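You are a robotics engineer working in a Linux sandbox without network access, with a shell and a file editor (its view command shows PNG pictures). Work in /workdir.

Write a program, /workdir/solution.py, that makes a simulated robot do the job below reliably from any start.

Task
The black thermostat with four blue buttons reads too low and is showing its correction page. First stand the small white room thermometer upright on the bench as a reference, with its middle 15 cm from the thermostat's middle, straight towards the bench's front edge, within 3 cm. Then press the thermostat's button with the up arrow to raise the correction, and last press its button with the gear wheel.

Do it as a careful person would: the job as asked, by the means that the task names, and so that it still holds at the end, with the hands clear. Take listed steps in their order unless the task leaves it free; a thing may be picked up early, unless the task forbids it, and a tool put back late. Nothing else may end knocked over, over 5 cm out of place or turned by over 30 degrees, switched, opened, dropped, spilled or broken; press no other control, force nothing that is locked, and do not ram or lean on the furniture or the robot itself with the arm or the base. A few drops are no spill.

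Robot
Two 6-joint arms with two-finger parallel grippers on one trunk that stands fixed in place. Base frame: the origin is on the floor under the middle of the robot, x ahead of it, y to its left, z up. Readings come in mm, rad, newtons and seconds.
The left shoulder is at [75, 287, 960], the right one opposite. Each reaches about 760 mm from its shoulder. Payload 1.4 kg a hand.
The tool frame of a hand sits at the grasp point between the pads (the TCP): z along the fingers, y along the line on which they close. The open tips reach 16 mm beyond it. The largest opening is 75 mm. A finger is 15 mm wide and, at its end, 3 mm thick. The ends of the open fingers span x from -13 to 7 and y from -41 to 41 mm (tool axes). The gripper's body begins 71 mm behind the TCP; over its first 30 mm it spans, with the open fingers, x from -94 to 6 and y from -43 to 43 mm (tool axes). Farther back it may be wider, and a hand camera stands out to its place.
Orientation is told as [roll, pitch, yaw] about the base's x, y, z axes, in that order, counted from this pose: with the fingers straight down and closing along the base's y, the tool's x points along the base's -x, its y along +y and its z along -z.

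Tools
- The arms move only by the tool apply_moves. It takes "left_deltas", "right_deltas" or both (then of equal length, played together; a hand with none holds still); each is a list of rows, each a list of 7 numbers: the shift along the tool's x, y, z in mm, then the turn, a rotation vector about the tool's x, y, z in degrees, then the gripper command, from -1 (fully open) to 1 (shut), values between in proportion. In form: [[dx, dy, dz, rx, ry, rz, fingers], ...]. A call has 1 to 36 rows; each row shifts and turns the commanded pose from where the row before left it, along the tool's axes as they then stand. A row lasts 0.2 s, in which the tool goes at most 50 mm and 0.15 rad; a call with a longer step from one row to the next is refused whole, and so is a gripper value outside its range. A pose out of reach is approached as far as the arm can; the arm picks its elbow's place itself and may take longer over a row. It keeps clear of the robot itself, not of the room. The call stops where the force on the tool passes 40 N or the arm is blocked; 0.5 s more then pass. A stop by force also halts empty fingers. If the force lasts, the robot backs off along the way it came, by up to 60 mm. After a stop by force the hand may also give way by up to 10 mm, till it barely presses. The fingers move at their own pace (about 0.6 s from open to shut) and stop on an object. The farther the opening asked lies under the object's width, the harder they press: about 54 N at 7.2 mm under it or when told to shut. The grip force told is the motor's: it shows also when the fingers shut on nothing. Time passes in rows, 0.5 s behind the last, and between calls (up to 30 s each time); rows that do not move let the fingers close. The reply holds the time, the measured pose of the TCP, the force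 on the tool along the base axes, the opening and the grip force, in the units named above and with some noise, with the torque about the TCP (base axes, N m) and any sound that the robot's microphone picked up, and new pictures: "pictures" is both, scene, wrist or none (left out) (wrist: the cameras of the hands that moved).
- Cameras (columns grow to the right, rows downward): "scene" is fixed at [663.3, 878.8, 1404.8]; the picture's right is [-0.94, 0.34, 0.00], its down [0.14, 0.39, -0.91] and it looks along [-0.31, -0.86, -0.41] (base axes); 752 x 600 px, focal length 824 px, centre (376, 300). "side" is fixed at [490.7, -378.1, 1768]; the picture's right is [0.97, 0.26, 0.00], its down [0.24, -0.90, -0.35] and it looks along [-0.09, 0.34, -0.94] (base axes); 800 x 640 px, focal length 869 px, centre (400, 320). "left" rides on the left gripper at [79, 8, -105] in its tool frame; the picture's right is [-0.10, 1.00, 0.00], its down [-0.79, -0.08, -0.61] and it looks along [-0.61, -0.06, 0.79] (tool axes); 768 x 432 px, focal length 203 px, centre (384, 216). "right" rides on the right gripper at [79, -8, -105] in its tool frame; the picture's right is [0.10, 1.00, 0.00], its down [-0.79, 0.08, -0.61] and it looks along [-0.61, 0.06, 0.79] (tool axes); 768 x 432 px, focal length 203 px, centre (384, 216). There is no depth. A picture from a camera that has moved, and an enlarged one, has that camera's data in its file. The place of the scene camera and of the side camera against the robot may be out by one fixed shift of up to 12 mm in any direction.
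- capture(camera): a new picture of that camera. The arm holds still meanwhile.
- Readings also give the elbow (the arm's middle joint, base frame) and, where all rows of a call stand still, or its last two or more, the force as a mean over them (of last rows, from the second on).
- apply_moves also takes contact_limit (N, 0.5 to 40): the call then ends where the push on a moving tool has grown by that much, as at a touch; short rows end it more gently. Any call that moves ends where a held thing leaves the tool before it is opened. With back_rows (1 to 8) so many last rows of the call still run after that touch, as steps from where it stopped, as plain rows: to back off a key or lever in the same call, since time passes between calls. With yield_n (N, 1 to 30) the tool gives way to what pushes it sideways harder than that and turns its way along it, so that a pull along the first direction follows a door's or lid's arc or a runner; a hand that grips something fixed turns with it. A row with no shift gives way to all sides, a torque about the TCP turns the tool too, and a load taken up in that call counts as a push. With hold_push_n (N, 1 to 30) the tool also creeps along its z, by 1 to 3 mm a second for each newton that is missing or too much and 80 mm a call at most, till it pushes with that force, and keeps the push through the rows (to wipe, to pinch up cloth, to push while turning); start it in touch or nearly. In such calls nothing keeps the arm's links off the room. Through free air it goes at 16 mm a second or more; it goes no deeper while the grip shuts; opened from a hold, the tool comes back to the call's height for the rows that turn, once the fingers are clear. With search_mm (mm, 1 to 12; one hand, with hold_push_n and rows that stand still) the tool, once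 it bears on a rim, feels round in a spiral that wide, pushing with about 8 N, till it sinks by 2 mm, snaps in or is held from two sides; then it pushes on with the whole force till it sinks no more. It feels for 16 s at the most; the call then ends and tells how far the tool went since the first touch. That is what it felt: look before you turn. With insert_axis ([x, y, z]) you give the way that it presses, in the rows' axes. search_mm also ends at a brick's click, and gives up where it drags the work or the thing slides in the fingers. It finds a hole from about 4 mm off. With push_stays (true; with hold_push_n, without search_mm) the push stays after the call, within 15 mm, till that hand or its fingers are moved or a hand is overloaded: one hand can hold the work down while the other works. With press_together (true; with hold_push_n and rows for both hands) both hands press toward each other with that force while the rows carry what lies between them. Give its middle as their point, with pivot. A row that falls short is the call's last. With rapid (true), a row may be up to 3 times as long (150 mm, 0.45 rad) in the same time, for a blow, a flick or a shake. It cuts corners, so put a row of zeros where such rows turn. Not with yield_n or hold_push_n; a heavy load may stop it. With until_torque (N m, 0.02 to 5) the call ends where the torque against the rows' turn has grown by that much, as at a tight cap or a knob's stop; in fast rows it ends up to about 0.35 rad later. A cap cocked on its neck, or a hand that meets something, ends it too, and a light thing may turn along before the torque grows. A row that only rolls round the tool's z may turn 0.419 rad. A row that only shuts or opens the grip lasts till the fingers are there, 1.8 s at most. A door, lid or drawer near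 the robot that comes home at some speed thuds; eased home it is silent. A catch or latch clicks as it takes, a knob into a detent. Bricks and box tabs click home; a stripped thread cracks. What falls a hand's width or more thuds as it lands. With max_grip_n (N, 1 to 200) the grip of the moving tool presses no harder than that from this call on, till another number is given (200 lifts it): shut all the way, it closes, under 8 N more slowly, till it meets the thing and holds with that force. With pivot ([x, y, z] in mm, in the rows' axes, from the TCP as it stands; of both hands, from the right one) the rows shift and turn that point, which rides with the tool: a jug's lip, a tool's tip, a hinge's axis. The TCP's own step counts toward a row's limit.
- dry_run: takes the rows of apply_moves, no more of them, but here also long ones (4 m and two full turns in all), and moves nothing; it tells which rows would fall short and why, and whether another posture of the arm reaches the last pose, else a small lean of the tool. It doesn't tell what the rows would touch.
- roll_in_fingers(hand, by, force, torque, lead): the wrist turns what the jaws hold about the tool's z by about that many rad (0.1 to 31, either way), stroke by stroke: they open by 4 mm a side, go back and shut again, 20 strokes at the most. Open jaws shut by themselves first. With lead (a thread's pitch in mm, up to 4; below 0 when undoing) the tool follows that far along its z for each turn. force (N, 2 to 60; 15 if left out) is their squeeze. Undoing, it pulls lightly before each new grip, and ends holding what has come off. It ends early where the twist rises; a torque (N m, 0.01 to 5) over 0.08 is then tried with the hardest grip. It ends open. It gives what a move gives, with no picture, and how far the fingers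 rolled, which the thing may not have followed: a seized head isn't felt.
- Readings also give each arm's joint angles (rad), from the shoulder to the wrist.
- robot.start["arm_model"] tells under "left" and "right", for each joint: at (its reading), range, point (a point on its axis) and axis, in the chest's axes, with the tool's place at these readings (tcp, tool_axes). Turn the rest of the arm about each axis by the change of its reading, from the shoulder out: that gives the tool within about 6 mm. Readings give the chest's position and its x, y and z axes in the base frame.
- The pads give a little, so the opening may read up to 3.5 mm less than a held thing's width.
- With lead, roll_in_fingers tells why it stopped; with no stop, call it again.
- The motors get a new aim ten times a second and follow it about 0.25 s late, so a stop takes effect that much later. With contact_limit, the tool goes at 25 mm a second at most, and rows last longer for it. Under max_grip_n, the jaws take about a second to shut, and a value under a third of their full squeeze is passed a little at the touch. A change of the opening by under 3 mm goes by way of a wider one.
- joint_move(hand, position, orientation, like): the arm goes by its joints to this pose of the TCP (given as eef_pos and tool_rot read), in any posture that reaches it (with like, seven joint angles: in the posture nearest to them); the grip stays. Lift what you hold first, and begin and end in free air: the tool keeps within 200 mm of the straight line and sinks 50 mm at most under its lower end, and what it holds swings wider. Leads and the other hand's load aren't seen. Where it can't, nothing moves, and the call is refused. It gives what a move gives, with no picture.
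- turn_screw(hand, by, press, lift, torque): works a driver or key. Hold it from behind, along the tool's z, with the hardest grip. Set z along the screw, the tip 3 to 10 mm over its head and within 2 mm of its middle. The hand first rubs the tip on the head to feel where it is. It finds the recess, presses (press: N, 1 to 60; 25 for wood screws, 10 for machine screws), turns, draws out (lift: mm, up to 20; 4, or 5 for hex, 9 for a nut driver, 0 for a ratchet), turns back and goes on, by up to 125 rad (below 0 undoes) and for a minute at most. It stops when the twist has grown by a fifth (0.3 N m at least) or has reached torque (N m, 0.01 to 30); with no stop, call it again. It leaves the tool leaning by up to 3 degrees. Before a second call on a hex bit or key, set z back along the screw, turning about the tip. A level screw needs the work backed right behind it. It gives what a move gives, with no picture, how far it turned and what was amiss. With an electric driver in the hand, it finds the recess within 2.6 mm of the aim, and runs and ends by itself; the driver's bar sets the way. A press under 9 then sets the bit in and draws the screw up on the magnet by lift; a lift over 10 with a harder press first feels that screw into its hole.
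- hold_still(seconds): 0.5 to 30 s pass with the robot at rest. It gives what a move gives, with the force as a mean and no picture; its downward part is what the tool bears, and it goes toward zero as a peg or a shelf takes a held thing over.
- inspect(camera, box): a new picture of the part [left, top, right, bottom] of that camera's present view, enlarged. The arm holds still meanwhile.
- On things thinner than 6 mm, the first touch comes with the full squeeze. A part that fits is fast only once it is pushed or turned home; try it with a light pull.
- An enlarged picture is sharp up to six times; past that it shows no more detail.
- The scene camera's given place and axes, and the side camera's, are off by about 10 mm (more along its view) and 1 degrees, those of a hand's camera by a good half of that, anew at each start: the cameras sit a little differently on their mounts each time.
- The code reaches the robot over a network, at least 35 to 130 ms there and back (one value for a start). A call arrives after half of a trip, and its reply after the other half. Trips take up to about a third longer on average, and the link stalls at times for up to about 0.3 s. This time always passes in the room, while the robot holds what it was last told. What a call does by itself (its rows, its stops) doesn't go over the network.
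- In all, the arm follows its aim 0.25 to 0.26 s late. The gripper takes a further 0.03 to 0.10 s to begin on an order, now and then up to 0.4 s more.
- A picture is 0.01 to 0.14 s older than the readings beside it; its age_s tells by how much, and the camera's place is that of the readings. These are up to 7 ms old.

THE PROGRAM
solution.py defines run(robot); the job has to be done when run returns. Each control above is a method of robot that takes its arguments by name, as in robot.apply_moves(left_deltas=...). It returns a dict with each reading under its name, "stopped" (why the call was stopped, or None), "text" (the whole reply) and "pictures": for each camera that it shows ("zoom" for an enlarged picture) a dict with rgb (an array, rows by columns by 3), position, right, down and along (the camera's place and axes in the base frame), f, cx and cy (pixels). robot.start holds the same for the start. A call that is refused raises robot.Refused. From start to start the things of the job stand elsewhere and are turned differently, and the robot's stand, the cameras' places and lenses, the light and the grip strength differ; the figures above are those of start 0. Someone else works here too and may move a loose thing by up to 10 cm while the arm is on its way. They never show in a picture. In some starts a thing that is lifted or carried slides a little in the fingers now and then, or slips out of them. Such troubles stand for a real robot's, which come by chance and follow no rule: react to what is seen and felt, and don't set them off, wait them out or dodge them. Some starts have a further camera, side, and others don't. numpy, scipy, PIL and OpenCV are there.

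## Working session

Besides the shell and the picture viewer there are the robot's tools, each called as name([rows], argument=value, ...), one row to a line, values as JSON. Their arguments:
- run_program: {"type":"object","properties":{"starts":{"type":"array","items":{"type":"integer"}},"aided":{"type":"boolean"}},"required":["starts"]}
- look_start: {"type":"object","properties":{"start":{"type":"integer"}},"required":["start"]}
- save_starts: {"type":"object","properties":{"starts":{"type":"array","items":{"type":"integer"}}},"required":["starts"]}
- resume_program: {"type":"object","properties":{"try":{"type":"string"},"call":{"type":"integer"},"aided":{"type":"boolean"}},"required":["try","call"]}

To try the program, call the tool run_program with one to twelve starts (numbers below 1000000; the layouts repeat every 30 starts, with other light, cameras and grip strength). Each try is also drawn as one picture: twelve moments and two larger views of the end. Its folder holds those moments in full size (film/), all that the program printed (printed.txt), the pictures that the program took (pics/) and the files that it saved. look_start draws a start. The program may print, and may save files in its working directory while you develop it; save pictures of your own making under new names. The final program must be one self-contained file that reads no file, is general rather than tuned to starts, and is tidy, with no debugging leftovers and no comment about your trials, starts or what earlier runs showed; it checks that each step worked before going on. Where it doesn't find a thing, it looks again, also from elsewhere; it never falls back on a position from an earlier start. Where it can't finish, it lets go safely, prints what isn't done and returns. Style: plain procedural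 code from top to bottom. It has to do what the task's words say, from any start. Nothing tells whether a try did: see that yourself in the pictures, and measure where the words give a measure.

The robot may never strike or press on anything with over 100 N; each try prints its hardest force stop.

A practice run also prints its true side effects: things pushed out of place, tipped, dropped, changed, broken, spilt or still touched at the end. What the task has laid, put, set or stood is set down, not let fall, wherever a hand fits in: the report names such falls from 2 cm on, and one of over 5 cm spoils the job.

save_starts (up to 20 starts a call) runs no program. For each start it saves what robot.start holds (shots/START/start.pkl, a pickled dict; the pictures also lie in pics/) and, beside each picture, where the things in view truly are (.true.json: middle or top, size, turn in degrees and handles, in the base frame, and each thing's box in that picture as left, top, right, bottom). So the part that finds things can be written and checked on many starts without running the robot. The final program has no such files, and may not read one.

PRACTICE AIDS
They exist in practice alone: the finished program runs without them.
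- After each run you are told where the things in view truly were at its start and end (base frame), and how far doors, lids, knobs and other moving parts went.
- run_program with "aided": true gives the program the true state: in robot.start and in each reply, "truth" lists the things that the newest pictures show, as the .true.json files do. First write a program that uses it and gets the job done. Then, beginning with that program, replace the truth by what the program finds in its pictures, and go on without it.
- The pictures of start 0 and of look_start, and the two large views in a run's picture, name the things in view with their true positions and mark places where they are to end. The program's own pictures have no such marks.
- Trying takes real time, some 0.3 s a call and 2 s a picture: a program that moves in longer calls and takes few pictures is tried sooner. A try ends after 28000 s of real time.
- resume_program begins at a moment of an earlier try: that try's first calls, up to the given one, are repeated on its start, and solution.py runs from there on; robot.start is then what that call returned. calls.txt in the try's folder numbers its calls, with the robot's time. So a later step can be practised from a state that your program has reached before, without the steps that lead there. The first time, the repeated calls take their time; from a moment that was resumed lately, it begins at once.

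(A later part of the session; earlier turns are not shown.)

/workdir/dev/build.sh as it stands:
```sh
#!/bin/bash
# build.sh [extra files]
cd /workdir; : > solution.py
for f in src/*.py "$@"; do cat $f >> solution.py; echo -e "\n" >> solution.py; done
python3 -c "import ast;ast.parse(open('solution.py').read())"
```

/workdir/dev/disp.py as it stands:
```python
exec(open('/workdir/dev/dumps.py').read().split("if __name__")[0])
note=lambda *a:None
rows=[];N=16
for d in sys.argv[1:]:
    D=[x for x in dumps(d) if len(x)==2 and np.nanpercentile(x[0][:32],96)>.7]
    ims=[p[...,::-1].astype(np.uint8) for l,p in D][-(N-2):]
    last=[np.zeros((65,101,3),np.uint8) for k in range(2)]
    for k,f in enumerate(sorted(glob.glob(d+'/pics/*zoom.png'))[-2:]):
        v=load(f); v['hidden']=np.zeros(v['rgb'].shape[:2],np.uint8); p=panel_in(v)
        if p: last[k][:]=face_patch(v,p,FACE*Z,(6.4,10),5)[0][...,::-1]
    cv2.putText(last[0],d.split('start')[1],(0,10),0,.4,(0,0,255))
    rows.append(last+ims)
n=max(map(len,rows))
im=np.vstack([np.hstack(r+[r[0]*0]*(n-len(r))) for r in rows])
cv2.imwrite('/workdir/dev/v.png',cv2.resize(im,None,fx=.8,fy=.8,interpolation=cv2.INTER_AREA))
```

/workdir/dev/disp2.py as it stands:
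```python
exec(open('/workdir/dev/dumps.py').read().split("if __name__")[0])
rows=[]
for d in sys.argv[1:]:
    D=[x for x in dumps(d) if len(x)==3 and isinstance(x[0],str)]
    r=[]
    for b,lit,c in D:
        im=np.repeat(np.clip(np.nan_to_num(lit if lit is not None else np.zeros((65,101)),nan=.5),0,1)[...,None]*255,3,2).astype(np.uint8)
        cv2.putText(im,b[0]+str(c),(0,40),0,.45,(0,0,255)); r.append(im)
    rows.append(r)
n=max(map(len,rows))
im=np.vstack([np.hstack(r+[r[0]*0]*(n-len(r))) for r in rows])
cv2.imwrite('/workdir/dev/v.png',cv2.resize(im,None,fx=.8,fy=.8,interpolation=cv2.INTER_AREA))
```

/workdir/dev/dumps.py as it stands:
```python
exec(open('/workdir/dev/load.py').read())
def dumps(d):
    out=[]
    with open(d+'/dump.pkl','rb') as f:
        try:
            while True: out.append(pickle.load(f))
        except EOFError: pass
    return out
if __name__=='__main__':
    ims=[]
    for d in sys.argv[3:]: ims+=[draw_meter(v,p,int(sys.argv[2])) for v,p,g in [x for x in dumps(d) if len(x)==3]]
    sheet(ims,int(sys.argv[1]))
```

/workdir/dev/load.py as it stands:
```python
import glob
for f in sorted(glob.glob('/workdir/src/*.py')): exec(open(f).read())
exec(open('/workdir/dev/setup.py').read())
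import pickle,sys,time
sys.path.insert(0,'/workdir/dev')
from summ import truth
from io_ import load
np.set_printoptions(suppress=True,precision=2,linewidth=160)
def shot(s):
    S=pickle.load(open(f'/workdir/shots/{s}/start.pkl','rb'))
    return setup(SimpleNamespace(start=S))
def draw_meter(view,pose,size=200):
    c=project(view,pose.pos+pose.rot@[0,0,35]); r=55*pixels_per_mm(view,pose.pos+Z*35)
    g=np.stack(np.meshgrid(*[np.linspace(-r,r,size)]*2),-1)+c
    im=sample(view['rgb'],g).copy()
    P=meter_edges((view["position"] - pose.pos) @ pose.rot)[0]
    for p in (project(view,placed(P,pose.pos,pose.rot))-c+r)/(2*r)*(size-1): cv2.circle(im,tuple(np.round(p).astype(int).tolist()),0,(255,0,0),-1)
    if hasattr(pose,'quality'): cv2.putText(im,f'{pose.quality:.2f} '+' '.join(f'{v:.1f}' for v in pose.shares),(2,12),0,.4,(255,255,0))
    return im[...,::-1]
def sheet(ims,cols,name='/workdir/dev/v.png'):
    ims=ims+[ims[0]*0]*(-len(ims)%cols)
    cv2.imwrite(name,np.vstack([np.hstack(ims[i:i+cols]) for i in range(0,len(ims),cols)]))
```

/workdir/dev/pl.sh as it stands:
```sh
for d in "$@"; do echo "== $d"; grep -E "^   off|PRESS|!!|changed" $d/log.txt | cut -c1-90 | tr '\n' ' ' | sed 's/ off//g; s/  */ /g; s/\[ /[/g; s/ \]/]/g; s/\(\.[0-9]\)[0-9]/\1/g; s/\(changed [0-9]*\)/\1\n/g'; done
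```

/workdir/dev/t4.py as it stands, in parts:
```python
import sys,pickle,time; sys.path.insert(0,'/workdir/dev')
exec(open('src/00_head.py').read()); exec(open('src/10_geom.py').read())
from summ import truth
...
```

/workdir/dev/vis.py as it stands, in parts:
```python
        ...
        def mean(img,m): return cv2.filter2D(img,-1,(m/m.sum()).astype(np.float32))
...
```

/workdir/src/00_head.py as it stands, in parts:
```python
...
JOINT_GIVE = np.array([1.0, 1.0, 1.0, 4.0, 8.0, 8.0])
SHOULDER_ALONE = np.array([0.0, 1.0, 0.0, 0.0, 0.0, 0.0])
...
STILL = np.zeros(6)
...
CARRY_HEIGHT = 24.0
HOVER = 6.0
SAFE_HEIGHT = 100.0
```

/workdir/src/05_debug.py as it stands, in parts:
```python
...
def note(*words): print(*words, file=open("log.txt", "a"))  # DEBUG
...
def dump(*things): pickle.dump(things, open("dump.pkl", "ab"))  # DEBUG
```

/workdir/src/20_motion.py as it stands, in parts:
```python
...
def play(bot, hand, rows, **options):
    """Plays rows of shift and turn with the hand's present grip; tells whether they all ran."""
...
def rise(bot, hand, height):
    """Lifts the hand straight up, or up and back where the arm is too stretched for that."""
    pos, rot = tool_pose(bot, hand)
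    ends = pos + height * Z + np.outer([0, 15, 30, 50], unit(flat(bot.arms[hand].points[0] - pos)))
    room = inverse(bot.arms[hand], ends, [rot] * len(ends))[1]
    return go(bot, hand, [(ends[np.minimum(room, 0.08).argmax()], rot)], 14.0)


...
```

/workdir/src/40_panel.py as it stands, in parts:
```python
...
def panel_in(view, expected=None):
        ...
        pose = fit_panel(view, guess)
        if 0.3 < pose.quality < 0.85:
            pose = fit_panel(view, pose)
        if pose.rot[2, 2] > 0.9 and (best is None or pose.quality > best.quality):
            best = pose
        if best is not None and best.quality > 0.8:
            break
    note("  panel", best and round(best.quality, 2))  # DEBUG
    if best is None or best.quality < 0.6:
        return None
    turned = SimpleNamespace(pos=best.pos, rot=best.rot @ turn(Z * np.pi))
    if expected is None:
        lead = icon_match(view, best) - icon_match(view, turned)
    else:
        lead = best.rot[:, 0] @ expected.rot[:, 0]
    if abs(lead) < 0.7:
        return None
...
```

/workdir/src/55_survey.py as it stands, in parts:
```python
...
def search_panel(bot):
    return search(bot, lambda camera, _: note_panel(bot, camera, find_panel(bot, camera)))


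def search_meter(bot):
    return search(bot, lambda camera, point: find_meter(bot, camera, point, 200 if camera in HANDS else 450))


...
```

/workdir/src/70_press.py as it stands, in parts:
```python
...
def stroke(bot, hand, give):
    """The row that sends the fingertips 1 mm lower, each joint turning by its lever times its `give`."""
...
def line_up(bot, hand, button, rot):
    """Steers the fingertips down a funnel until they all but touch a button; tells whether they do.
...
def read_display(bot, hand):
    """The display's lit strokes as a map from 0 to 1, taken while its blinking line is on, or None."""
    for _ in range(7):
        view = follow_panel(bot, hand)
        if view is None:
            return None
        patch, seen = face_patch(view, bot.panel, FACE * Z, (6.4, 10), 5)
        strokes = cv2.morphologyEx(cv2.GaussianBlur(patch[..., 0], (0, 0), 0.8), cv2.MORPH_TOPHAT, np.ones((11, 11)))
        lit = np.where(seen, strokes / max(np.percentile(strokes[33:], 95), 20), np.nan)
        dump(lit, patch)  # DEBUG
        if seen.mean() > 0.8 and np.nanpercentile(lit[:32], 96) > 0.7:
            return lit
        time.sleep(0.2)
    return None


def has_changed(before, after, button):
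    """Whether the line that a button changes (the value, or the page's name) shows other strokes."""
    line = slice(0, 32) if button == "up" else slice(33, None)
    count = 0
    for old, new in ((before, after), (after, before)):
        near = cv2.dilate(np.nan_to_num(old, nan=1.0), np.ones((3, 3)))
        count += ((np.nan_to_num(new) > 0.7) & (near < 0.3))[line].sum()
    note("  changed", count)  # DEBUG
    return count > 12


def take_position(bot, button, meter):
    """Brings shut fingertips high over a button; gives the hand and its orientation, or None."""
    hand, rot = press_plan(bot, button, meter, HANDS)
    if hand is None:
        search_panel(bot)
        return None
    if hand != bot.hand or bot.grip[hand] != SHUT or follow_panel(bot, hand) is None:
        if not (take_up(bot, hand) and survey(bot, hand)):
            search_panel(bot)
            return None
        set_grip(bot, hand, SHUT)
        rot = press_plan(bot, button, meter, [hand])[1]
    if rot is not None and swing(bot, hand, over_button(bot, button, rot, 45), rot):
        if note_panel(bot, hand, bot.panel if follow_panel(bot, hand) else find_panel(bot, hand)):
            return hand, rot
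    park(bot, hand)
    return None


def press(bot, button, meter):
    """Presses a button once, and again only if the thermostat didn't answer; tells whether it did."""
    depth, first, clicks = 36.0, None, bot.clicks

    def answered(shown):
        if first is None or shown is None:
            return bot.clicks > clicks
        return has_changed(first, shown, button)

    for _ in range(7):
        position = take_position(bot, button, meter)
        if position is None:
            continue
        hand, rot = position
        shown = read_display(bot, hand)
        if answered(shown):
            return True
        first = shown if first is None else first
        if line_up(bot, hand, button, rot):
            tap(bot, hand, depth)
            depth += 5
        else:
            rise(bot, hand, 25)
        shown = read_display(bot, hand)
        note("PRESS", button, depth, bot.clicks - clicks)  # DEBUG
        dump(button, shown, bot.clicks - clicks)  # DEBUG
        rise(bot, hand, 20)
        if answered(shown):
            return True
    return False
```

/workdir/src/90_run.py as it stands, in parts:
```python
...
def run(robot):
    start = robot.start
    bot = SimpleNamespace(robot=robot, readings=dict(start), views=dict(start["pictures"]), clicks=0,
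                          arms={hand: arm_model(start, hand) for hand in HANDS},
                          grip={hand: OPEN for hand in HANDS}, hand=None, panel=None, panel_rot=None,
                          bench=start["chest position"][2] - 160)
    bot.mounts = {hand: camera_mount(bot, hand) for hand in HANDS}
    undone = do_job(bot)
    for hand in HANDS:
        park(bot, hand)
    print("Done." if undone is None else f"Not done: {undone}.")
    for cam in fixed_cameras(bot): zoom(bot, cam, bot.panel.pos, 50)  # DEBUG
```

run_program(starts=[15,5])

```text
start 15: the program ran to its end; ended at 306 s after 365 calls; force stops 0; side effects: none; picture: runs/018_start15/film.png
truly, at the start (base frame, mm): room thermometer middle [550.0, -147.0, 829.0], turned 134.0 degrees; work bench top [700.0, 100.0, 800.0], turned -90.0 degrees; up arrow button middle [659.0, 191.0, 857.0], slid to -0.0 (shut 0.0, open 1.0); settings button middle [650.0, 141.0, 856.0], slid to -0.0 (shut 0.0, open 1.0); down arrow button middle [644.0, 194.0, 858.0], slid to -0.0 (shut 0.0, open 1.0); power button middle [635.0, 143.0, 856.0], slid to -0.0 (shut 0.0, open 1.0); heater lead middle [619.0, 195.0, 807.0]; heater lock ring middle [631.0, 119.0, 833.0], turned to 0.0 degrees (shut 0.0, open 360.0); heater plug middle [630.0, 109.0, 833.0], turned 115.0 degrees; thermostat middle [646.0, 169.0, 830.0], turned -100.0 degrees; sensor housing middle [687.0, 163.0, 830.0], slid to 0.0 (shut 0.0, open 0.0); unit button middle [554.0, -143.0, 858.0], slid to -0.0 (shut 0.0, open 2.0); sensor cap middle [701.0, 161.0, 830.0], turned -100.0 degrees; supply lead middle [681.0, 86.0, 807.0]
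truly, at the end (base frame, mm): room thermometer middle [550.0, -147.0, 829.0], turned 134.0 degrees; work bench top [700.0, 100.0, 800.0], turned -90.0 degrees; up arrow button middle [659.0, 189.0, 857.0], slid to -0.0 (shut 0.0, open 1.0); settings button middle [652.0, 138.0, 856.0], slid to -0.0 (shut 0.0, open 1.0); unit button middle [554.0, -143.0, 858.0], slid to -0.0 (shut 0.0, open 2.0)
truly, parts that move: up arrow button slides from 0 (shut) to 1 (open) mm: -0 at the start, -0 to -0 on the way, -0 at the end; settings button slides from 0 (shut) to 1 (open) mm: -0 at the start, -0 to 0.2 on the way, -0 at the end; down arrow button slides from 0 (shut) to 1 (open) mm: -0 at the start, -0 to -0 on the way, -0 at the end; power button slides from 0 (shut) to 1 (open) mm: -0 at the start, -0 to -0 on the way, -0 at the end; heater lock ring turns from 0 (shut) to 360 (open) degrees: 0 at the start, 0 to 0 on the way, 0 at the end; sensor housing slides from 0 (shut) to 0 (open) mm: 0 at the start, 0 to 0 on the way, 0 at the end; unit button slides from 0 (shut) to 2 (open) mm: -0 at the start, -0 to -0 on the way, -0 at the end; output socket slides from 0 (shut) to 0 (open) mm: 0 at the start, 0 to 0 on the way, 0 at the end
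Done.

start 5: the program ran to its end; ended at 410 s after 481 calls; force stops 0; side effects: none; picture: runs/018_start5/film.png
truly, at the start (base frame, mm): room thermometer middle [567.0, -221.0, 829.0], turned -41.0 degrees; work bench top [750.0, 100.0, 800.0], turned -90.0 degrees; up arrow button middle [669.0, 26.0, 855.0], slid to -0.0 (shut 0.0, open 1.0); settings button middle [669.0, -26.0, 855.0], slid to -0.0 (shut 0.0, open 1.0); unit button middle [563.0, -225.0, 858.0], slid to -0.0 (shut 0.0, open 2.0); down arrow button middle [654.0, 26.0, 855.0], slid to -0.0 (shut 0.0, open 1.0)
truly, at the end (base frame, mm): room thermometer middle [567.0, -221.0, 829.0], turned -41.0 degrees; work bench top [750.0, 100.0, 800.0], turned -90.0 degrees; up arrow button middle [669.0, 26.0, 855.0], slid to -0.0 (shut 0.0, open 1.0); settings button middle [669.0, -26.0, 855.0], slid to -0.0 (shut 0.0, open 1.0); unit button middle [563.0, -225.0, 858.0], slid to -0.0 (shut 0.0, open 2.0)
truly, parts that move: up arrow button slides from 0 (shut) to 1 (open) mm: -0 at the start, -0 to -0 on the way, -0 at the end; settings button slides from 0 (shut) to 1 (open) mm: -0 at the start, -0 to -0 on the way, -0 at the end; unit button slides from 0 (shut) to 2 (open) mm: -0 at the start, -0 to -0 on the way, -0 at the end; down arrow button slides from 0 (shut) to 1 (open) mm: -0 at the start, -0 to -0 on the way, -0 at the end; power button slides from 0 (shut) to 1 (open) mm: -0 at the start, -0 to -0 on the way, -0 at the end; heater lock ring turns from 0 (shut) to 360 (open) degrees: 0 at the start, 0 to 0 on the way, 0 at the end; sensor housing slides from 0 (shut) to 0 (open) mm: 0 at the start, 0 to 0 on the way, 0 at the end; fan lock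 ring turns from 0 (shut) to 360 (open) degrees: 360 at the start, 360 to 360 on the way, 360 at the end
Done.
```

```bash
cd /workdir; python3 dev/disp2.py runs/018_start{15,5}; for s in 15 5; do grep -B3 PRESS runs/018_start$s/log.txt | grep -E "off|PRESS" | tr '\n' ' ' | sed 's/ off//g; s/  */ /g; s/PRESS//g'; echo; done
```

```text
 [-0.78 0.21] 0.8  up 41.0 1 [0.03 0.87] 1.4  up 41.0 1 [-0.18 0.86] 0.9  up 41.0 1 [0.24 0.29] 1.0  up 41.0 1 [-1.24 -0.03] 0.8  up 41.0 2 [-1. -0.87] 0.9  up 41.0 1 [-1.65 0.12] 0.9  gear 41.0 1 [-0.76 0.76] 1.1  gear 41.0 1 [-1.01 -0.24] 1.0  gear 41.0 1 [-0.46 1.34] 0.6  gear 41.0 1 [-0.27 -0.21] 1.5  gear 41.0 1 [-1.27 0.63] 1.4  gear 41.0 1 [0.08 0.9 ] 1.3  gear 41.0 1 [-1.19 -0.11] 1.2  gear 41.0 1 
 [0.09 1.65] 1.0  up 41.0 1 [-0.27 0.14] 0.8  up 41.0 1  up 36.0 1 [-0.03 -0.01] 0.4  up 41.0 1 [-0.13 -0.16] 0.4  up 41.0 1 [-0.05 0.35] 1.5  up 41.0 1 [-0.25 0.96] 1.2  gear 41.0 1 [-0.68 -0.57] 0.7  gear 41.0 1 [-0.66 -0.13] 0.7  gear 41.0 1 [0.17 0.79] 0.6  gear 41.0 1 [-0.24 -0.76] 1.5  gear 41.0 1 [-0.84 -0.06] 1.5  gear 41.0 1 [-1.15 -0.11] 1.2  gear 41.0 1 [ 0.13 -1. ] 0.8  gear 41.0 1 
```

View /workdir/dev/v.png

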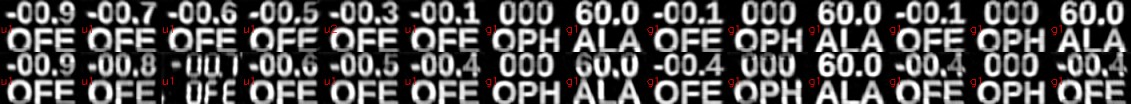

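```bash
cd /workdir; bash dev/pl.sh runs/018_start5 | grep PRESS | python3 -c "
import sys
L=[l.rstrip() for l in sys.stdin]
print([l.count('[') for l in L])
for i in (2,13): print(L[i][-420:])"; bash dev/pl.sh runs/018_start15 | grep PRESS | python3 -c "
import sys
L=[l.rstrip() for l in sys.stdin]
print([l.count('[') for l in L])
for i in (1,4,5): print(L[i][-220:])"
```

```text
[8, 14, 7, 12, 13, 8, 19, 14, 7, 12, 8, 20, 8, 21]
 [2.3 -1.2] 51.1 [-0.1 -1.0] 43.4 [-1.4 -0.7] 22.1 [-0.9 -2.5] 13.4 [-0.3 -1.7] 11.6 [0.1 -0.8] 8.9 [-0.3 -0.5] 4.5 !! 77.7 heard: click PRESS up 36.0 1 changed 138
 [-6.8 -9.1] 52.8 [-0.7 -0.7] 29.5 [-2.2 0.6] 14.9 [-1.5 0.4] 7.7 [0.6 0.8] 7.8 [1.1 0.6] 7.0 [2.2 0.9] 5.0 [2.1 0.9] 5.0 [1.8 2.0] 3.7 [0.0 3.2] 1.0 [-1.7 2.7] 6.6 [-0.6 0.3] 13.8 [-0.7 0.2] 13.9 [-0.5 -0.4] 14.2 [1.5 -1.5] 16.9 [1.5 -1.6] 14.3 [-0.5 -0.5] 6.9 [-0.5 -0.6] 6.0 [-0.7 -0.5] 5.7 [-0.2 -0.7] 5.1 [0.1 -1.] 0.8 !! 395.8 heard: click PRESS gear 41.0 1 changed 451
[7, 10, 7, 11, 8, 9, 7, 8, 7, 8, 9, 8, 9, 7]
 [3.0 1.0] 50.8 [-3.1 -0.3] 29.9 [2.3 -2.4] 31.4 [-1.1 -3.0] 13.1 [-1.2 -1.2] 12.2 [-0.1 0.8] 9.8 [0.7 0.8] 8.0 [-0.0 0.7] 4.5 [0.0 0.8] 1.9 [0.0 0.8] 1.4 !! 54.9 heard: click PRESS up 41.0 1 changed 343
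 [-0.7 -0.4] 48.9 [0.9 0.5] 38.6 [-0.5 0.1] 19.4 [0.5 0.1] 14.0 [0.4 0.0] 10.1 [-0.6 -0.0] 6.0 [-0.8 -0.0] 3.2 [-1.2 -0.0] 0.8 !! 127.7 heard: click, click PRESS up 41.0 2 changed 255
 [0.8 2.8] 45.3 [0.4 1.4] 35.0 [-0.4 -0.3] 27.2 [-0.0 -0.0] 14.4 [0.7 -0.3] 11.6 [0.5 -0.5] 9.3 [0.2 -0.6] 6.5 [-0.9 -0.6] 2.1 [-1. -0.8] 0.9 !! 145.9 heard: click PRESS up 41.0 1 changed 335
```

```bash
cd /workdir; python3 - <<'E'
p='src/70_press.py'; s=open(p).read()
s=s.replace("        if line_up(bot, hand, button, rot):\n","        if line_up(bot, hand, button, rot) and not answered(read_display(bot, hand)):\n")
s=s.replace('dump(button, shown, bot.clicks - clicks)','dump(button[0] + str(int(depth)), shown, bot.clicks - clicks)')
open(p,'w').write(s)
E
sed -i 's/b\[0\]+str(c)/b+"-"+str(c)/' dev/disp2.py
cat > dev/x_many.py <<'E'
def tap(bot, hand, depth):
    push, lift = stroke(bot, hand, JOINT_GIVE), -stroke(bot, hand, SHOULDER_ALONE)
    if bot.variant: rows=[(depth+8) * push, 20 * lift - (depth+8) * push, 15 * lift, STILL]
    else: rows=[depth * push, STILL, 20 * lift - depth * push, 15 * lift, STILL]
    if not play(bot, hand, rows, rapid=True):
        rise(bot, hand, 20)
def do_job(bot):
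    search_panel(bot); meter=search_meter(bot)
    for i in range(16):
        bot.variant=i%2
        note("RESULT",press(bot,"up",meter))
        bot.robot.hold_still(seconds=3)
E
bash dev/build.sh dev/x_many.py
```

```text
(no output)
```

run_program(starts=[15,0])

```text
start 15: the program ran to its end; ended at 337 s after 461 calls; force stops 0; side effects: none; picture: runs/019_start15/film.png
truly, at the start (base frame, mm): room thermometer middle [550.0, -147.0, 829.0], turned 134.0 degrees; work bench top [700.0, 100.0, 800.0], turned -90.0 degrees; up arrow button middle [659.0, 191.0, 857.0], slid to -0.0 (shut 0.0, open 1.0); settings button middle [650.0, 141.0, 856.0], slid to -0.0 (shut 0.0, open 1.0); down arrow button middle [644.0, 194.0, 858.0], slid to -0.0 (shut 0.0, open 1.0); power button middle [635.0, 143.0, 856.0], slid to -0.0 (shut 0.0, open 1.0); heater lead middle [619.0, 195.0, 807.0]; heater lock ring middle [631.0, 119.0, 833.0], turned to 0.0 degrees (shut 0.0, open 360.0); heater plug middle [630.0, 109.0, 833.0], turned 115.0 degrees; thermostat middle [646.0, 169.0, 830.0], turned -100.0 degrees; sensor housing middle [687.0, 163.0, 830.0], slid to 0.0 (shut 0.0, open 0.0); unit button middle [554.0, -143.0, 858.0], slid to -0.0 (shut 0.0, open 2.0); sensor cap middle [701.0, 161.0, 830.0], turned -100.0 degrees; supply lead middle [681.0, 86.0, 807.0]
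truly, at the end (base frame, mm): room thermometer middle [550.0, -147.0, 829.0], turned 134.0 degrees; work bench top [700.0, 100.0, 800.0], turned -90.0 degrees; up arrow button middle [658.0, 186.0, 855.0], slid to -0.0 (shut 0.0, open 1.0); settings button middle [646.0, 136.0, 855.0], slid to -0.0 (shut 0.0, open 1.0); unit button middle [554.0, -143.0, 858.0], slid to -0.0 (shut 0.0, open 2.0)
truly, parts that move: up arrow button slides from 0 (shut) to 1 (open) mm: -0 at the start, -0 to -0 on the way, -0 at the end; settings button slides from 0 (shut) to 1 (open) mm: -0 at the start, -0 to -0 on the way, -0 at the end; down arrow button slides from 0 (shut) to 1 (open) mm: -0 at the start, -0 to -0 on the way, -0 at the end; power button slides from 0 (shut) to 1 (open) mm: -0 at the start, -0 to -0 on the way, -0 at the end; heater lock ring turns from 0 (shut) to 360 (open) degrees: 0 at the start, 0 to 0 on the way, 0 at the end; sensor housing slides from 0 (shut) to 0 (open) mm: 0 at the start, 0 to 0 on the way, 0 at the end; unit button slides from 0 (shut) to 2 (open) mm: -0 at the start, -0 to -0 on the way, -0 at the end; output socket slides from 0 (shut) to 0 (open) mm: 0 at the start, 0 to 0 on the way, 0 at the end
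Done.

start 0: the program ran to its end; ended at 316 s after 443 calls; force stops 0; side effects: none; picture: runs/019_start0/film.png
truly, at the start (base frame, mm): room thermometer middle [506.0, -264.0, 829.0], turned 129.0 degrees; work bench top [700.0, 50.0, 800.0], turned -90.0 degrees; up arrow button middle [569.0, 124.0, 859.0], slid to -0.0 (shut 0.0, open 1.0); settings button middle [567.0, 73.0, 857.0], slid to -0.0 (shut 0.0, open 1.0); down arrow button middle [553.0, 125.0, 860.0], slid to -0.0 (shut 0.0, open 1.0); power button middle [552.0, 73.0, 857.0], slid to -0.0 (shut 0.0, open 1.0); unit button middle [511.0, -260.0, 858.0], slid to -0.0 (shut 0.0, open 2.0); heater lock ring middle [551.0, 50.0, 834.0], turned to 0.0 degrees (shut 0.0, open 360.0); heater plug middle [551.0, 39.0, 833.0], turned 126.0 degrees; thermostat middle [558.0, 101.0, 832.0], turned -92.0 degrees; sensor housing middle [600.0, 101.0, 831.0], slid to 0.0 (shut 0.0, open 0.0); sensor cap middle [614.0, 101.0, 830.0], turned -92.0 degrees; heater lead middle [600.0, 147.0, 806.0]
truly, at the end (base frame, mm): room thermometer middle [506.0, -264.0, 829.0], turned 129.0 degrees; work bench top [700.0, 50.0, 800.0], turned -90.0 degrees; up arrow button middle [569.0, 122.0, 859.0], slid to -0.0 (shut 0.0, open 1.0); settings button middle [568.0, 71.0, 857.0], slid to -0.0 (shut 0.0, open 1.0); unit button middle [511.0, -260.0, 858.0], slid to -0.0 (shut 0.0, open 2.0)
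truly, parts that move: up arrow button slides from 0 (shut) to 1 (open) mm: -0 at the start, -0 to 0.3 on the way, -0 at the end; settings button slides from 0 (shut) to 1 (open) mm: -0 at the start, -0 to -0 on the way, -0 at the end; down arrow button slides from 0 (shut) to 1 (open) mm: -0 at the start, -0 to -0 on the way, -0 at the end; power button slides from 0 (shut) to 1 (open) mm: -0 at the start, -0 to -0 on the way, -0 at the end; unit button slides from 0 (shut) to 2 (open) mm: -0 at the start, -0 to -0 on the way, -0 at the end; heater lock ring turns from 0 (shut) to 360 (open) degrees: 0 at the start, 0 to 0 on the way, 0 at the end; sensor housing slides from 0 (shut) to 0 (open) mm: 0 at the start, 0 to 0 on the way, 0 at the end; output socket slides from 0 (shut) to 0 (open) mm: 0 at the start, 0 to 0 on the way, 0 at the end
Done.
```

```bash
cd /workdir; python3 dev/disp2.py runs/019_start{15,0}
```

```text
(no output)
```

View /workdir/dev/v.png

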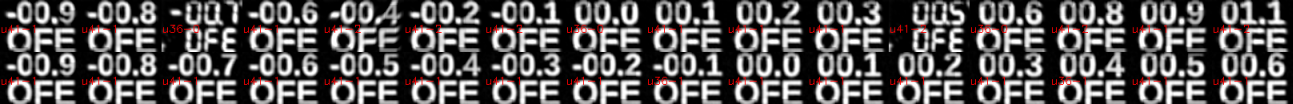

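```bash
cd /workdir; sed -i 's/if bot.variant: rows=.*/if bot.variant: rows=[depth * push \/ 2, depth * push \/ 2, STILL, 20 * lift - depth * push, 15 * lift, STILL]/; s/press(bot,"up",meter)/press(bot,"gear",meter)/' dev/x_many.py; bash dev/build.sh dev/x_many.py
```

```text
(no output)
```

run_program(starts=[16,26,29])

```text
start 16: the program ran to its end; ended at 339 s after 470 calls; force stops 0; side effects: none; picture: runs/020_start16/film.png
truly, at the start (base frame, mm): room thermometer middle [563.0, -162.0, 829.0], turned -101.0 degrees; work bench top [750.0, 100.0, 800.0], turned -90.0 degrees; settings button middle [687.0, 74.0, 856.0], slid to -0.0 (shut 0.0, open 1.0); power button middle [672.0, 75.0, 857.0], slid to -0.0 (shut 0.0, open 1.0); heater lock ring middle [670.0, 51.0, 834.0], turned to 0.0 degrees (shut 0.0, open 360.0); heater plug middle [669.0, 40.0, 834.0], turned 152.0 degrees; thermostat middle [680.0, 102.0, 830.0], turned -95.0 degrees; unit button middle [557.0, -161.0, 858.0], slid to -0.0 (shut 0.0, open 2.0); heater lead middle [679.0, 176.0, 806.0]
truly, at the end (base frame, mm): room thermometer middle [563.0, -162.0, 829.0], turned -101.0 degrees; work bench top [750.0, 100.0, 800.0], turned -90.0 degrees; up arrow button middle [692.0, 124.0, 857.0], slid to -0.0 (shut 0.0, open 1.0); settings button middle [688.0, 73.0, 856.0], slid to -0.0 (shut 0.0, open 1.0); unit button middle [557.0, -161.0, 858.0], slid to -0.0 (shut 0.0, open 2.0)
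truly, parts that move: settings button slides from 0 (shut) to 1 (open) mm: -0 at the start, -0 to -0 on the way, -0 at the end; power button slides from 0 (shut) to 1 (open) mm: -0 at the start, -0 to -0 on the way, -0 at the end; heater lock ring turns from 0 (shut) to 360 (open) degrees: 0 at the start, 0 to 0 on the way, 0 at the end; unit button slides from 0 (shut) to 2 (open) mm: -0 at the start, -0 to -0 on the way, -0 at the end; up arrow button slides from 0 (shut) to 1 (open) mm: -0 at the start, -0 to -0 on the way, -0 at the end; down arrow button slides from 0 (shut) to 1 (open) mm: -0 at the start, -0 to -0 on the way, -0 at the end; output socket slides from 0 (shut) to 0 (open) mm: 0 at the start, 0 to 0 on the way, 0 at the end; sensor housing slides from 0 (shut) to 0 (open) mm: 0 at the start, 0 to 0 on the way, 0 at the end
Done.

start 26: the program ran to its end; ended at 474 s after 527 calls; force stops 0; side effects: none; picture: runs/020_start26/film.png
truly, at the start (base frame, mm): room thermometer middle [534.0, 30.0, 829.0], turned -178.0 degrees; work bench top [700.0, 150.0, 800.0], turned -90.0 degrees; up arrow button middle [619.0, 168.0, 858.0], slid to -0.0 (shut 0.0, open 1.0); settings button middle [618.0, 117.0, 857.0], slid to -0.0 (shut 0.0, open 1.0); unit button middle [534.0, 36.0, 858.0], slid to -0.0 (shut 0.0, open 2.0); down arrow button middle [604.0, 168.0, 858.0], slid to -0.0 (shut 0.0, open 1.0); power button middle [603.0, 117.0, 858.0], slid to -0.0 (shut 0.0, open 1.0); thermostat middle [609.0, 144.0, 831.0], turned -91.0 degrees; heater lock ring middle [601.0, 92.0, 835.0], turned to 0.0 degrees (shut 0.0, open 360.0); heater lead middle [627.0, 224.0, 806.0]; heater plug middle [601.0, 81.0,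 834.0], turned 163.0 degrees; sensor housing middle [650.0, 144.0, 829.0], slid to 0.0 (shut 0.0, open 0.0); fan lock ring middle [615.0, -125.0, 808.0], turned to 360.0 degrees (shut 0.0, open 360.0); sensor cap middle [664.0, 143.0, 828.0], turned -91.0 degrees; fan plug middle [616.0, -136.0, 807.0], turned 11.0 degrees
truly, at the end (base frame, mm): room thermometer middle [534.0, 30.0, 829.0], turned -178.0 degrees; work bench top [700.0, 150.0, 800.0], turned -90.0 degrees; up arrow button middle [622.0, 167.0, 858.0], slid to -0.0 (shut 0.0, open 1.0); settings button middle [623.0, 116.0, 857.0], slid to -0.0 (shut 0.0, open 1.0); pencil middle [680.0, -462.0, 804.0], turned -4.0 degrees
truly, parts that move: up arrow button slides from 0 (shut) to 1 (open) mm: -0 at the start, -0 to -0 on the way, -0 at the end; settings button slides from 0 (shut) to 1 (open) mm: -0 at the start, -0 to 0.4 on the way, -0 at the end; unit button slides from 0 (shut) to 2 (open) mm: -0 at the start, -0 to -0 on the way, -0 at the end; down arrow button slides from 0 (shut) to 1 (open) mm: -0 at the start, -0 to -0 on the way, -0 at the end; power button slides from 0 (shut) to 1 (open) mm: -0 at the start, -0 to -0 on the way, -0 at the end; heater lock ring turns from 0 (shut) to 360 (open) degrees: 0 at the start, 0 to 0 on the way, 0 at the end; sensor housing slides from 0 (shut) to 0 (open) mm: 0 at the start, 0 to 0 on the way, 0 at the end; fan lock ring turns from 0 (shut) to 360 (open) degrees: 360 at the start, 360 to 360 on the way, 360 at the end
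Done.

start 29: the program ran to its end; ended at 324 s after 470 calls; force stops 0; side effects: none; picture: runs/020_start29/film.png
truly, at the start (base frame, mm): room thermometer middle [550.0, -150.0, 829.0], turned -27.0 degrees; work bench top [750.0, 50.0, 800.0], turned -90.0 degrees; unit button middle [547.0, -155.0, 858.0], slid to -0.0 (shut 0.0, open 2.0); heater lead middle [663.0, 151.0, 806.0]; heater lock ring middle [674.0, 85.0, 833.0], turned to 0.0 degrees (shut 0.0, open 360.0); heater plug middle [673.0, 74.0, 833.0], turned 133.0 degrees; thermostat middle [683.0, 136.0, 830.0], turned -94.0 degrees
truly, at the end (base frame, mm): room thermometer middle [550.0, -150.0, 829.0], turned -27.0 degrees; work bench top [750.0, 50.0, 800.0], turned -90.0 degrees; up arrow button middle [696.0, 159.0, 858.0], slid to -0.0 (shut 0.0, open 1.0); settings button middle [691.0, 108.0, 856.0], slid to -0.0 (shut 0.0, open 1.0); unit button middle [547.0, -155.0, 858.0], slid to -0.0 (shut 0.0, open 2.0)
truly, parts that move: unit button slides from 0 (shut) to 2 (open) mm: -0 at the start, -0 to -0 on the way, -0 at the end; heater lock ring turns from 0 (shut) to 360 (open) degrees: 0 at the start, 0 to 0 on the way, 0 at the end; up arrow button slides from 0 (shut) to 1 (open) mm: -0 at the start, -0 to -0 on the way, -0 at the end; settings button slides from 0 (shut) to 1 (open) mm: -0 at the start, -0 to -0 on the way, -0 at the end; power button slides from 0 (shut) to 1 (open) mm: -0 at the start, -0 to -0 on the way, -0 at the end; down arrow button slides from 0 (shut) to 1 (open) mm: -0 at the start, -0 to -0 on the way, -0 at the end; output socket slides from 0 (shut) to 0 (open) mm: 0 at the start, 0 to 0 on the way, 0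 at the end; sensor housing slides from 0 (shut) to 0 (open) mm: 0 at the start, 0 to 0 on the way, 0 at the end
Done.
```

```bash
cd /workdir; python3 dev/disp2.py runs/020_start{16,26,29}; for s in 16 26 29; do grep PRESS runs/020_start$s/log.txt | awk '{printf "%d/%s ", $3,$4}'; echo; done
```

```text
41/1 41/1 41/1 41/1 41/1 41/1 41/1 41/1 41/1 41/1 41/1 41/1 41/1 41/1 41/1 41/1 
41/1 36/0 41/1 36/0 41/1 41/1 41/1 36/0 41/1 36/0 36/0 41/1 41/1 41/1 41/1 41/1 
41/1 41/1 41/1 41/2 41/1 41/2 41/1 41/1 41/1 41/1 41/1 41/1 36/0 41/1 41/1 41/1 
```

View /workdir/dev/v.png

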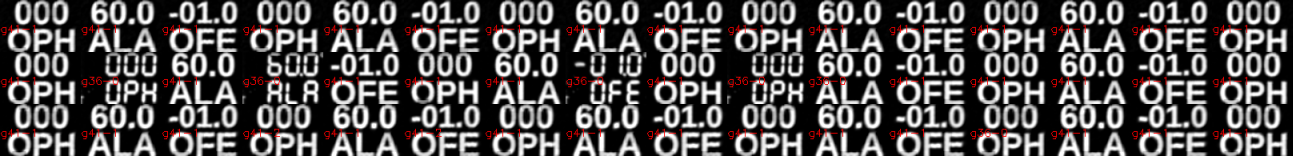

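```bash
cd /workdir; cat > dev/t9.py <<'E'
exec(open('/workdir/dev/dumps.py').read().split("if __name__")[0])
def cnt(a,b,line,k=3):
    c=0
    for old,new in((a,b),(b,a)):
        near=cv2.dilate(np.nan_to_num(old,nan=1.0),np.ones((k,k))); c+=((np.nan_to_num(new)>0.7)&(near<0.3))[line].sum()
    return int(c)
lo=slice(33,None); hi=slice(0,32)
def on(d): return [x[0] for x in dumps(d) if len(x)==2 and np.nanpercentile(x[0][:32],96)>.7]
for d in ['runs/011_start19','runs/011_start11','runs/011_start5','runs/013_start0','runs/013_start15','runs/018_start5']:
    L=on(d)[:24]; print(d[5:],[min(cnt(r,x,lo) for r in L[:2 if i>1 else 1]) if '11' not in d[:8] else min(cnt(r,x,lo) for r in L[:max(i,1)][:4]) for i,x in enumerate(L)])
# thin against thin, across runs
A=on('runs/020_start26'); ref=on('runs/011_start19')[0]
print('lower, other run',[cnt(ref,x,lo) for x in A[:30]])
A=on('runs/019_start0'); print('upper',[cnt(A[0],x,hi) for x in A[:24]])
A=on('runs/019_start15'); print('upper',[cnt(A[0],x,hi) for x in A[:24]])
E
python3 dev/t9.py
```

```text
011_start19 [0, 422, 0, 0, 0, 57]
011_start11 [0, 0, 0, 389, 0, 0, 0, 90]
011_start5 [0, 0, 0, 0, 0, 384, 0, 0, 0, 0, 0, 0, 0, 481]
013_start0 [0, 435, 0, 0, 0, 0, 0, 0, 0, 0, 0, 535]
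013_start15 [0, 407, 0, 0, 0, 0, 0, 0, 0, 0, 0, 90]
018_start5 [0, 428, 0, 0, 0, 0, 0, 0, 0, 0, 0, 0, 0, 97, 131, 501, 515, 0, 0, 103, 106, 520, 221, 0]
lower, other run [0, 0, 588, 552, 115, 115, 119, 120, 677, 685, 217, 222, 226, 224, 493, 0, 0, 553, 120, 122, 681, 695, 0, 0, 0, 0, 582, 552, 113, 116]
upper [0, 0, 341, 148, 148, 344, 122, 126, 475, 192, 191, 349, 155, 152, 348, 170, 172, 402, 182, 188, 347, 172, 163, 407]
upper [0, 0, 327, 141, 132, 341, 124, 469, 172, 185, 159, 345, 143, 122, 362, 184, 165, 393, 168, 154, 478, 184, 453, 469]
```

```bash
cd /workdir; python3 - <<'E'
p='src/70_press.py'; s=open(p).read()
a=s.index("def has_changed"); b=s.index("def take_position")
s=s[:a]+'''def differs(before, after, button):
    """Whether the line that a button changes (the value, or the page's name) shows other strokes."""
    line = slice(0, 32) if button == "up" else slice(33, None)
    count = 0
    for old, new in ((before, after), (after, before)):
        near = cv2.dilate(np.nan_to_num(old, nan=1.0), np.ones((3, 3)))
        count += ((np.nan_to_num(new) > 0.7) & (near < 0.3))[line].sum()
    note("  changed", count)  # DEBUG
    return count > 16


def has_answered(bot, hand, button, before):
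    """Whether the display is unlike every earlier reading or, where it can't be read, a click came.

    One reading is not enough to compare with, since the same text shows in more than one weight.
    """
    shown = read_display(bot, hand)
    dump(button[0], shown, bot.clicks)  # DEBUG
    if shown is None or not before:
        return bot.clicks > 0
    return all(differs(old, shown, button) for old in before)


'''+s[b:]
a=s.index("def press(bot")
s=s[:a]+'''def press(bot, button, meter):
    """Presses a button once, and again only if the thermostat didn't answer; tells whether it did."""
    depth, before, bot.clicks = TAP_DEPTH, None, 0
    for _ in range(7):
        position = take_position(bot, button, meter)
        if position is None:
            continue
        hand, rot = position
        if before is None:
            read_display(bot, hand)
            before = list(bot.displays)
        elif has_answered(bot, hand, button, before):
            return True
        if line_up(bot, hand, button, rot) and not has_answered(bot, hand, button, before):
            tap(bot, hand, depth)
            depth += 5
        else:
            rise(bot, hand, 25)
        answered = has_answered(bot, hand, button, before)
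        note("PRESS", button, depth, bot.clicks, answered)  # DEBUG
        rise(bot, hand, 20)
        if answered:
            return True
    return False
'''
s=s.replace('''        if seen.mean() > 0.8 and np.nanpercentile(lit[:32], 96) > 0.7:
''','''        note("  seen", seen.mean().round(2))  # DEBUG
        if seen.mean() < 0.9:
            return None
        if np.nanpercentile(lit[:32], 96) > 0.7:
            bot.displays.append(lit)
''')
open(p,'w').write(s)
p='src/00_head.py'; s=open(p).read()
s=s.replace("HOVER = 6.0\n","HOVER = 6.0\nTAP_DEPTH = 36.0\n")
open(p,'w').write(s)
p='src/90_run.py'; s=open(p).read()
s=s.replace("clicks=0,","clicks=0, displays=[],")
open(p,'w').write(s)
p='src/40_panel.py'; s=open(p).read()
s=s.replace("best.quality < 0.6:","best.quality < 0.55:")
open(p,'w').write(s)
E
cat > dev/rep.sh <<'E'
#!/bin/bash
for d in "$@"; do echo "$(basename $d): $(grep -E '^MISS|^PRESS|gripped|!!' $d/log.txt | grep -v 'heard: click' | sed 's/  */ /g; s/^ //' | cut -c1-110 | sed 's/\(gripped [0-9.]*\).*/\1/' | tr '\n' ';') views=$(grep -c '^  view' $d/log.txt) off=$(grep -c '^   off' $d/log.txt) seen=$(grep '^  seen' $d/log.txt | sort | head -1 | cut -c8-)"; done
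python3 /workdir/dev/disp.py "$@"
E
bash dev/build.sh
```

```text
(no output)
```

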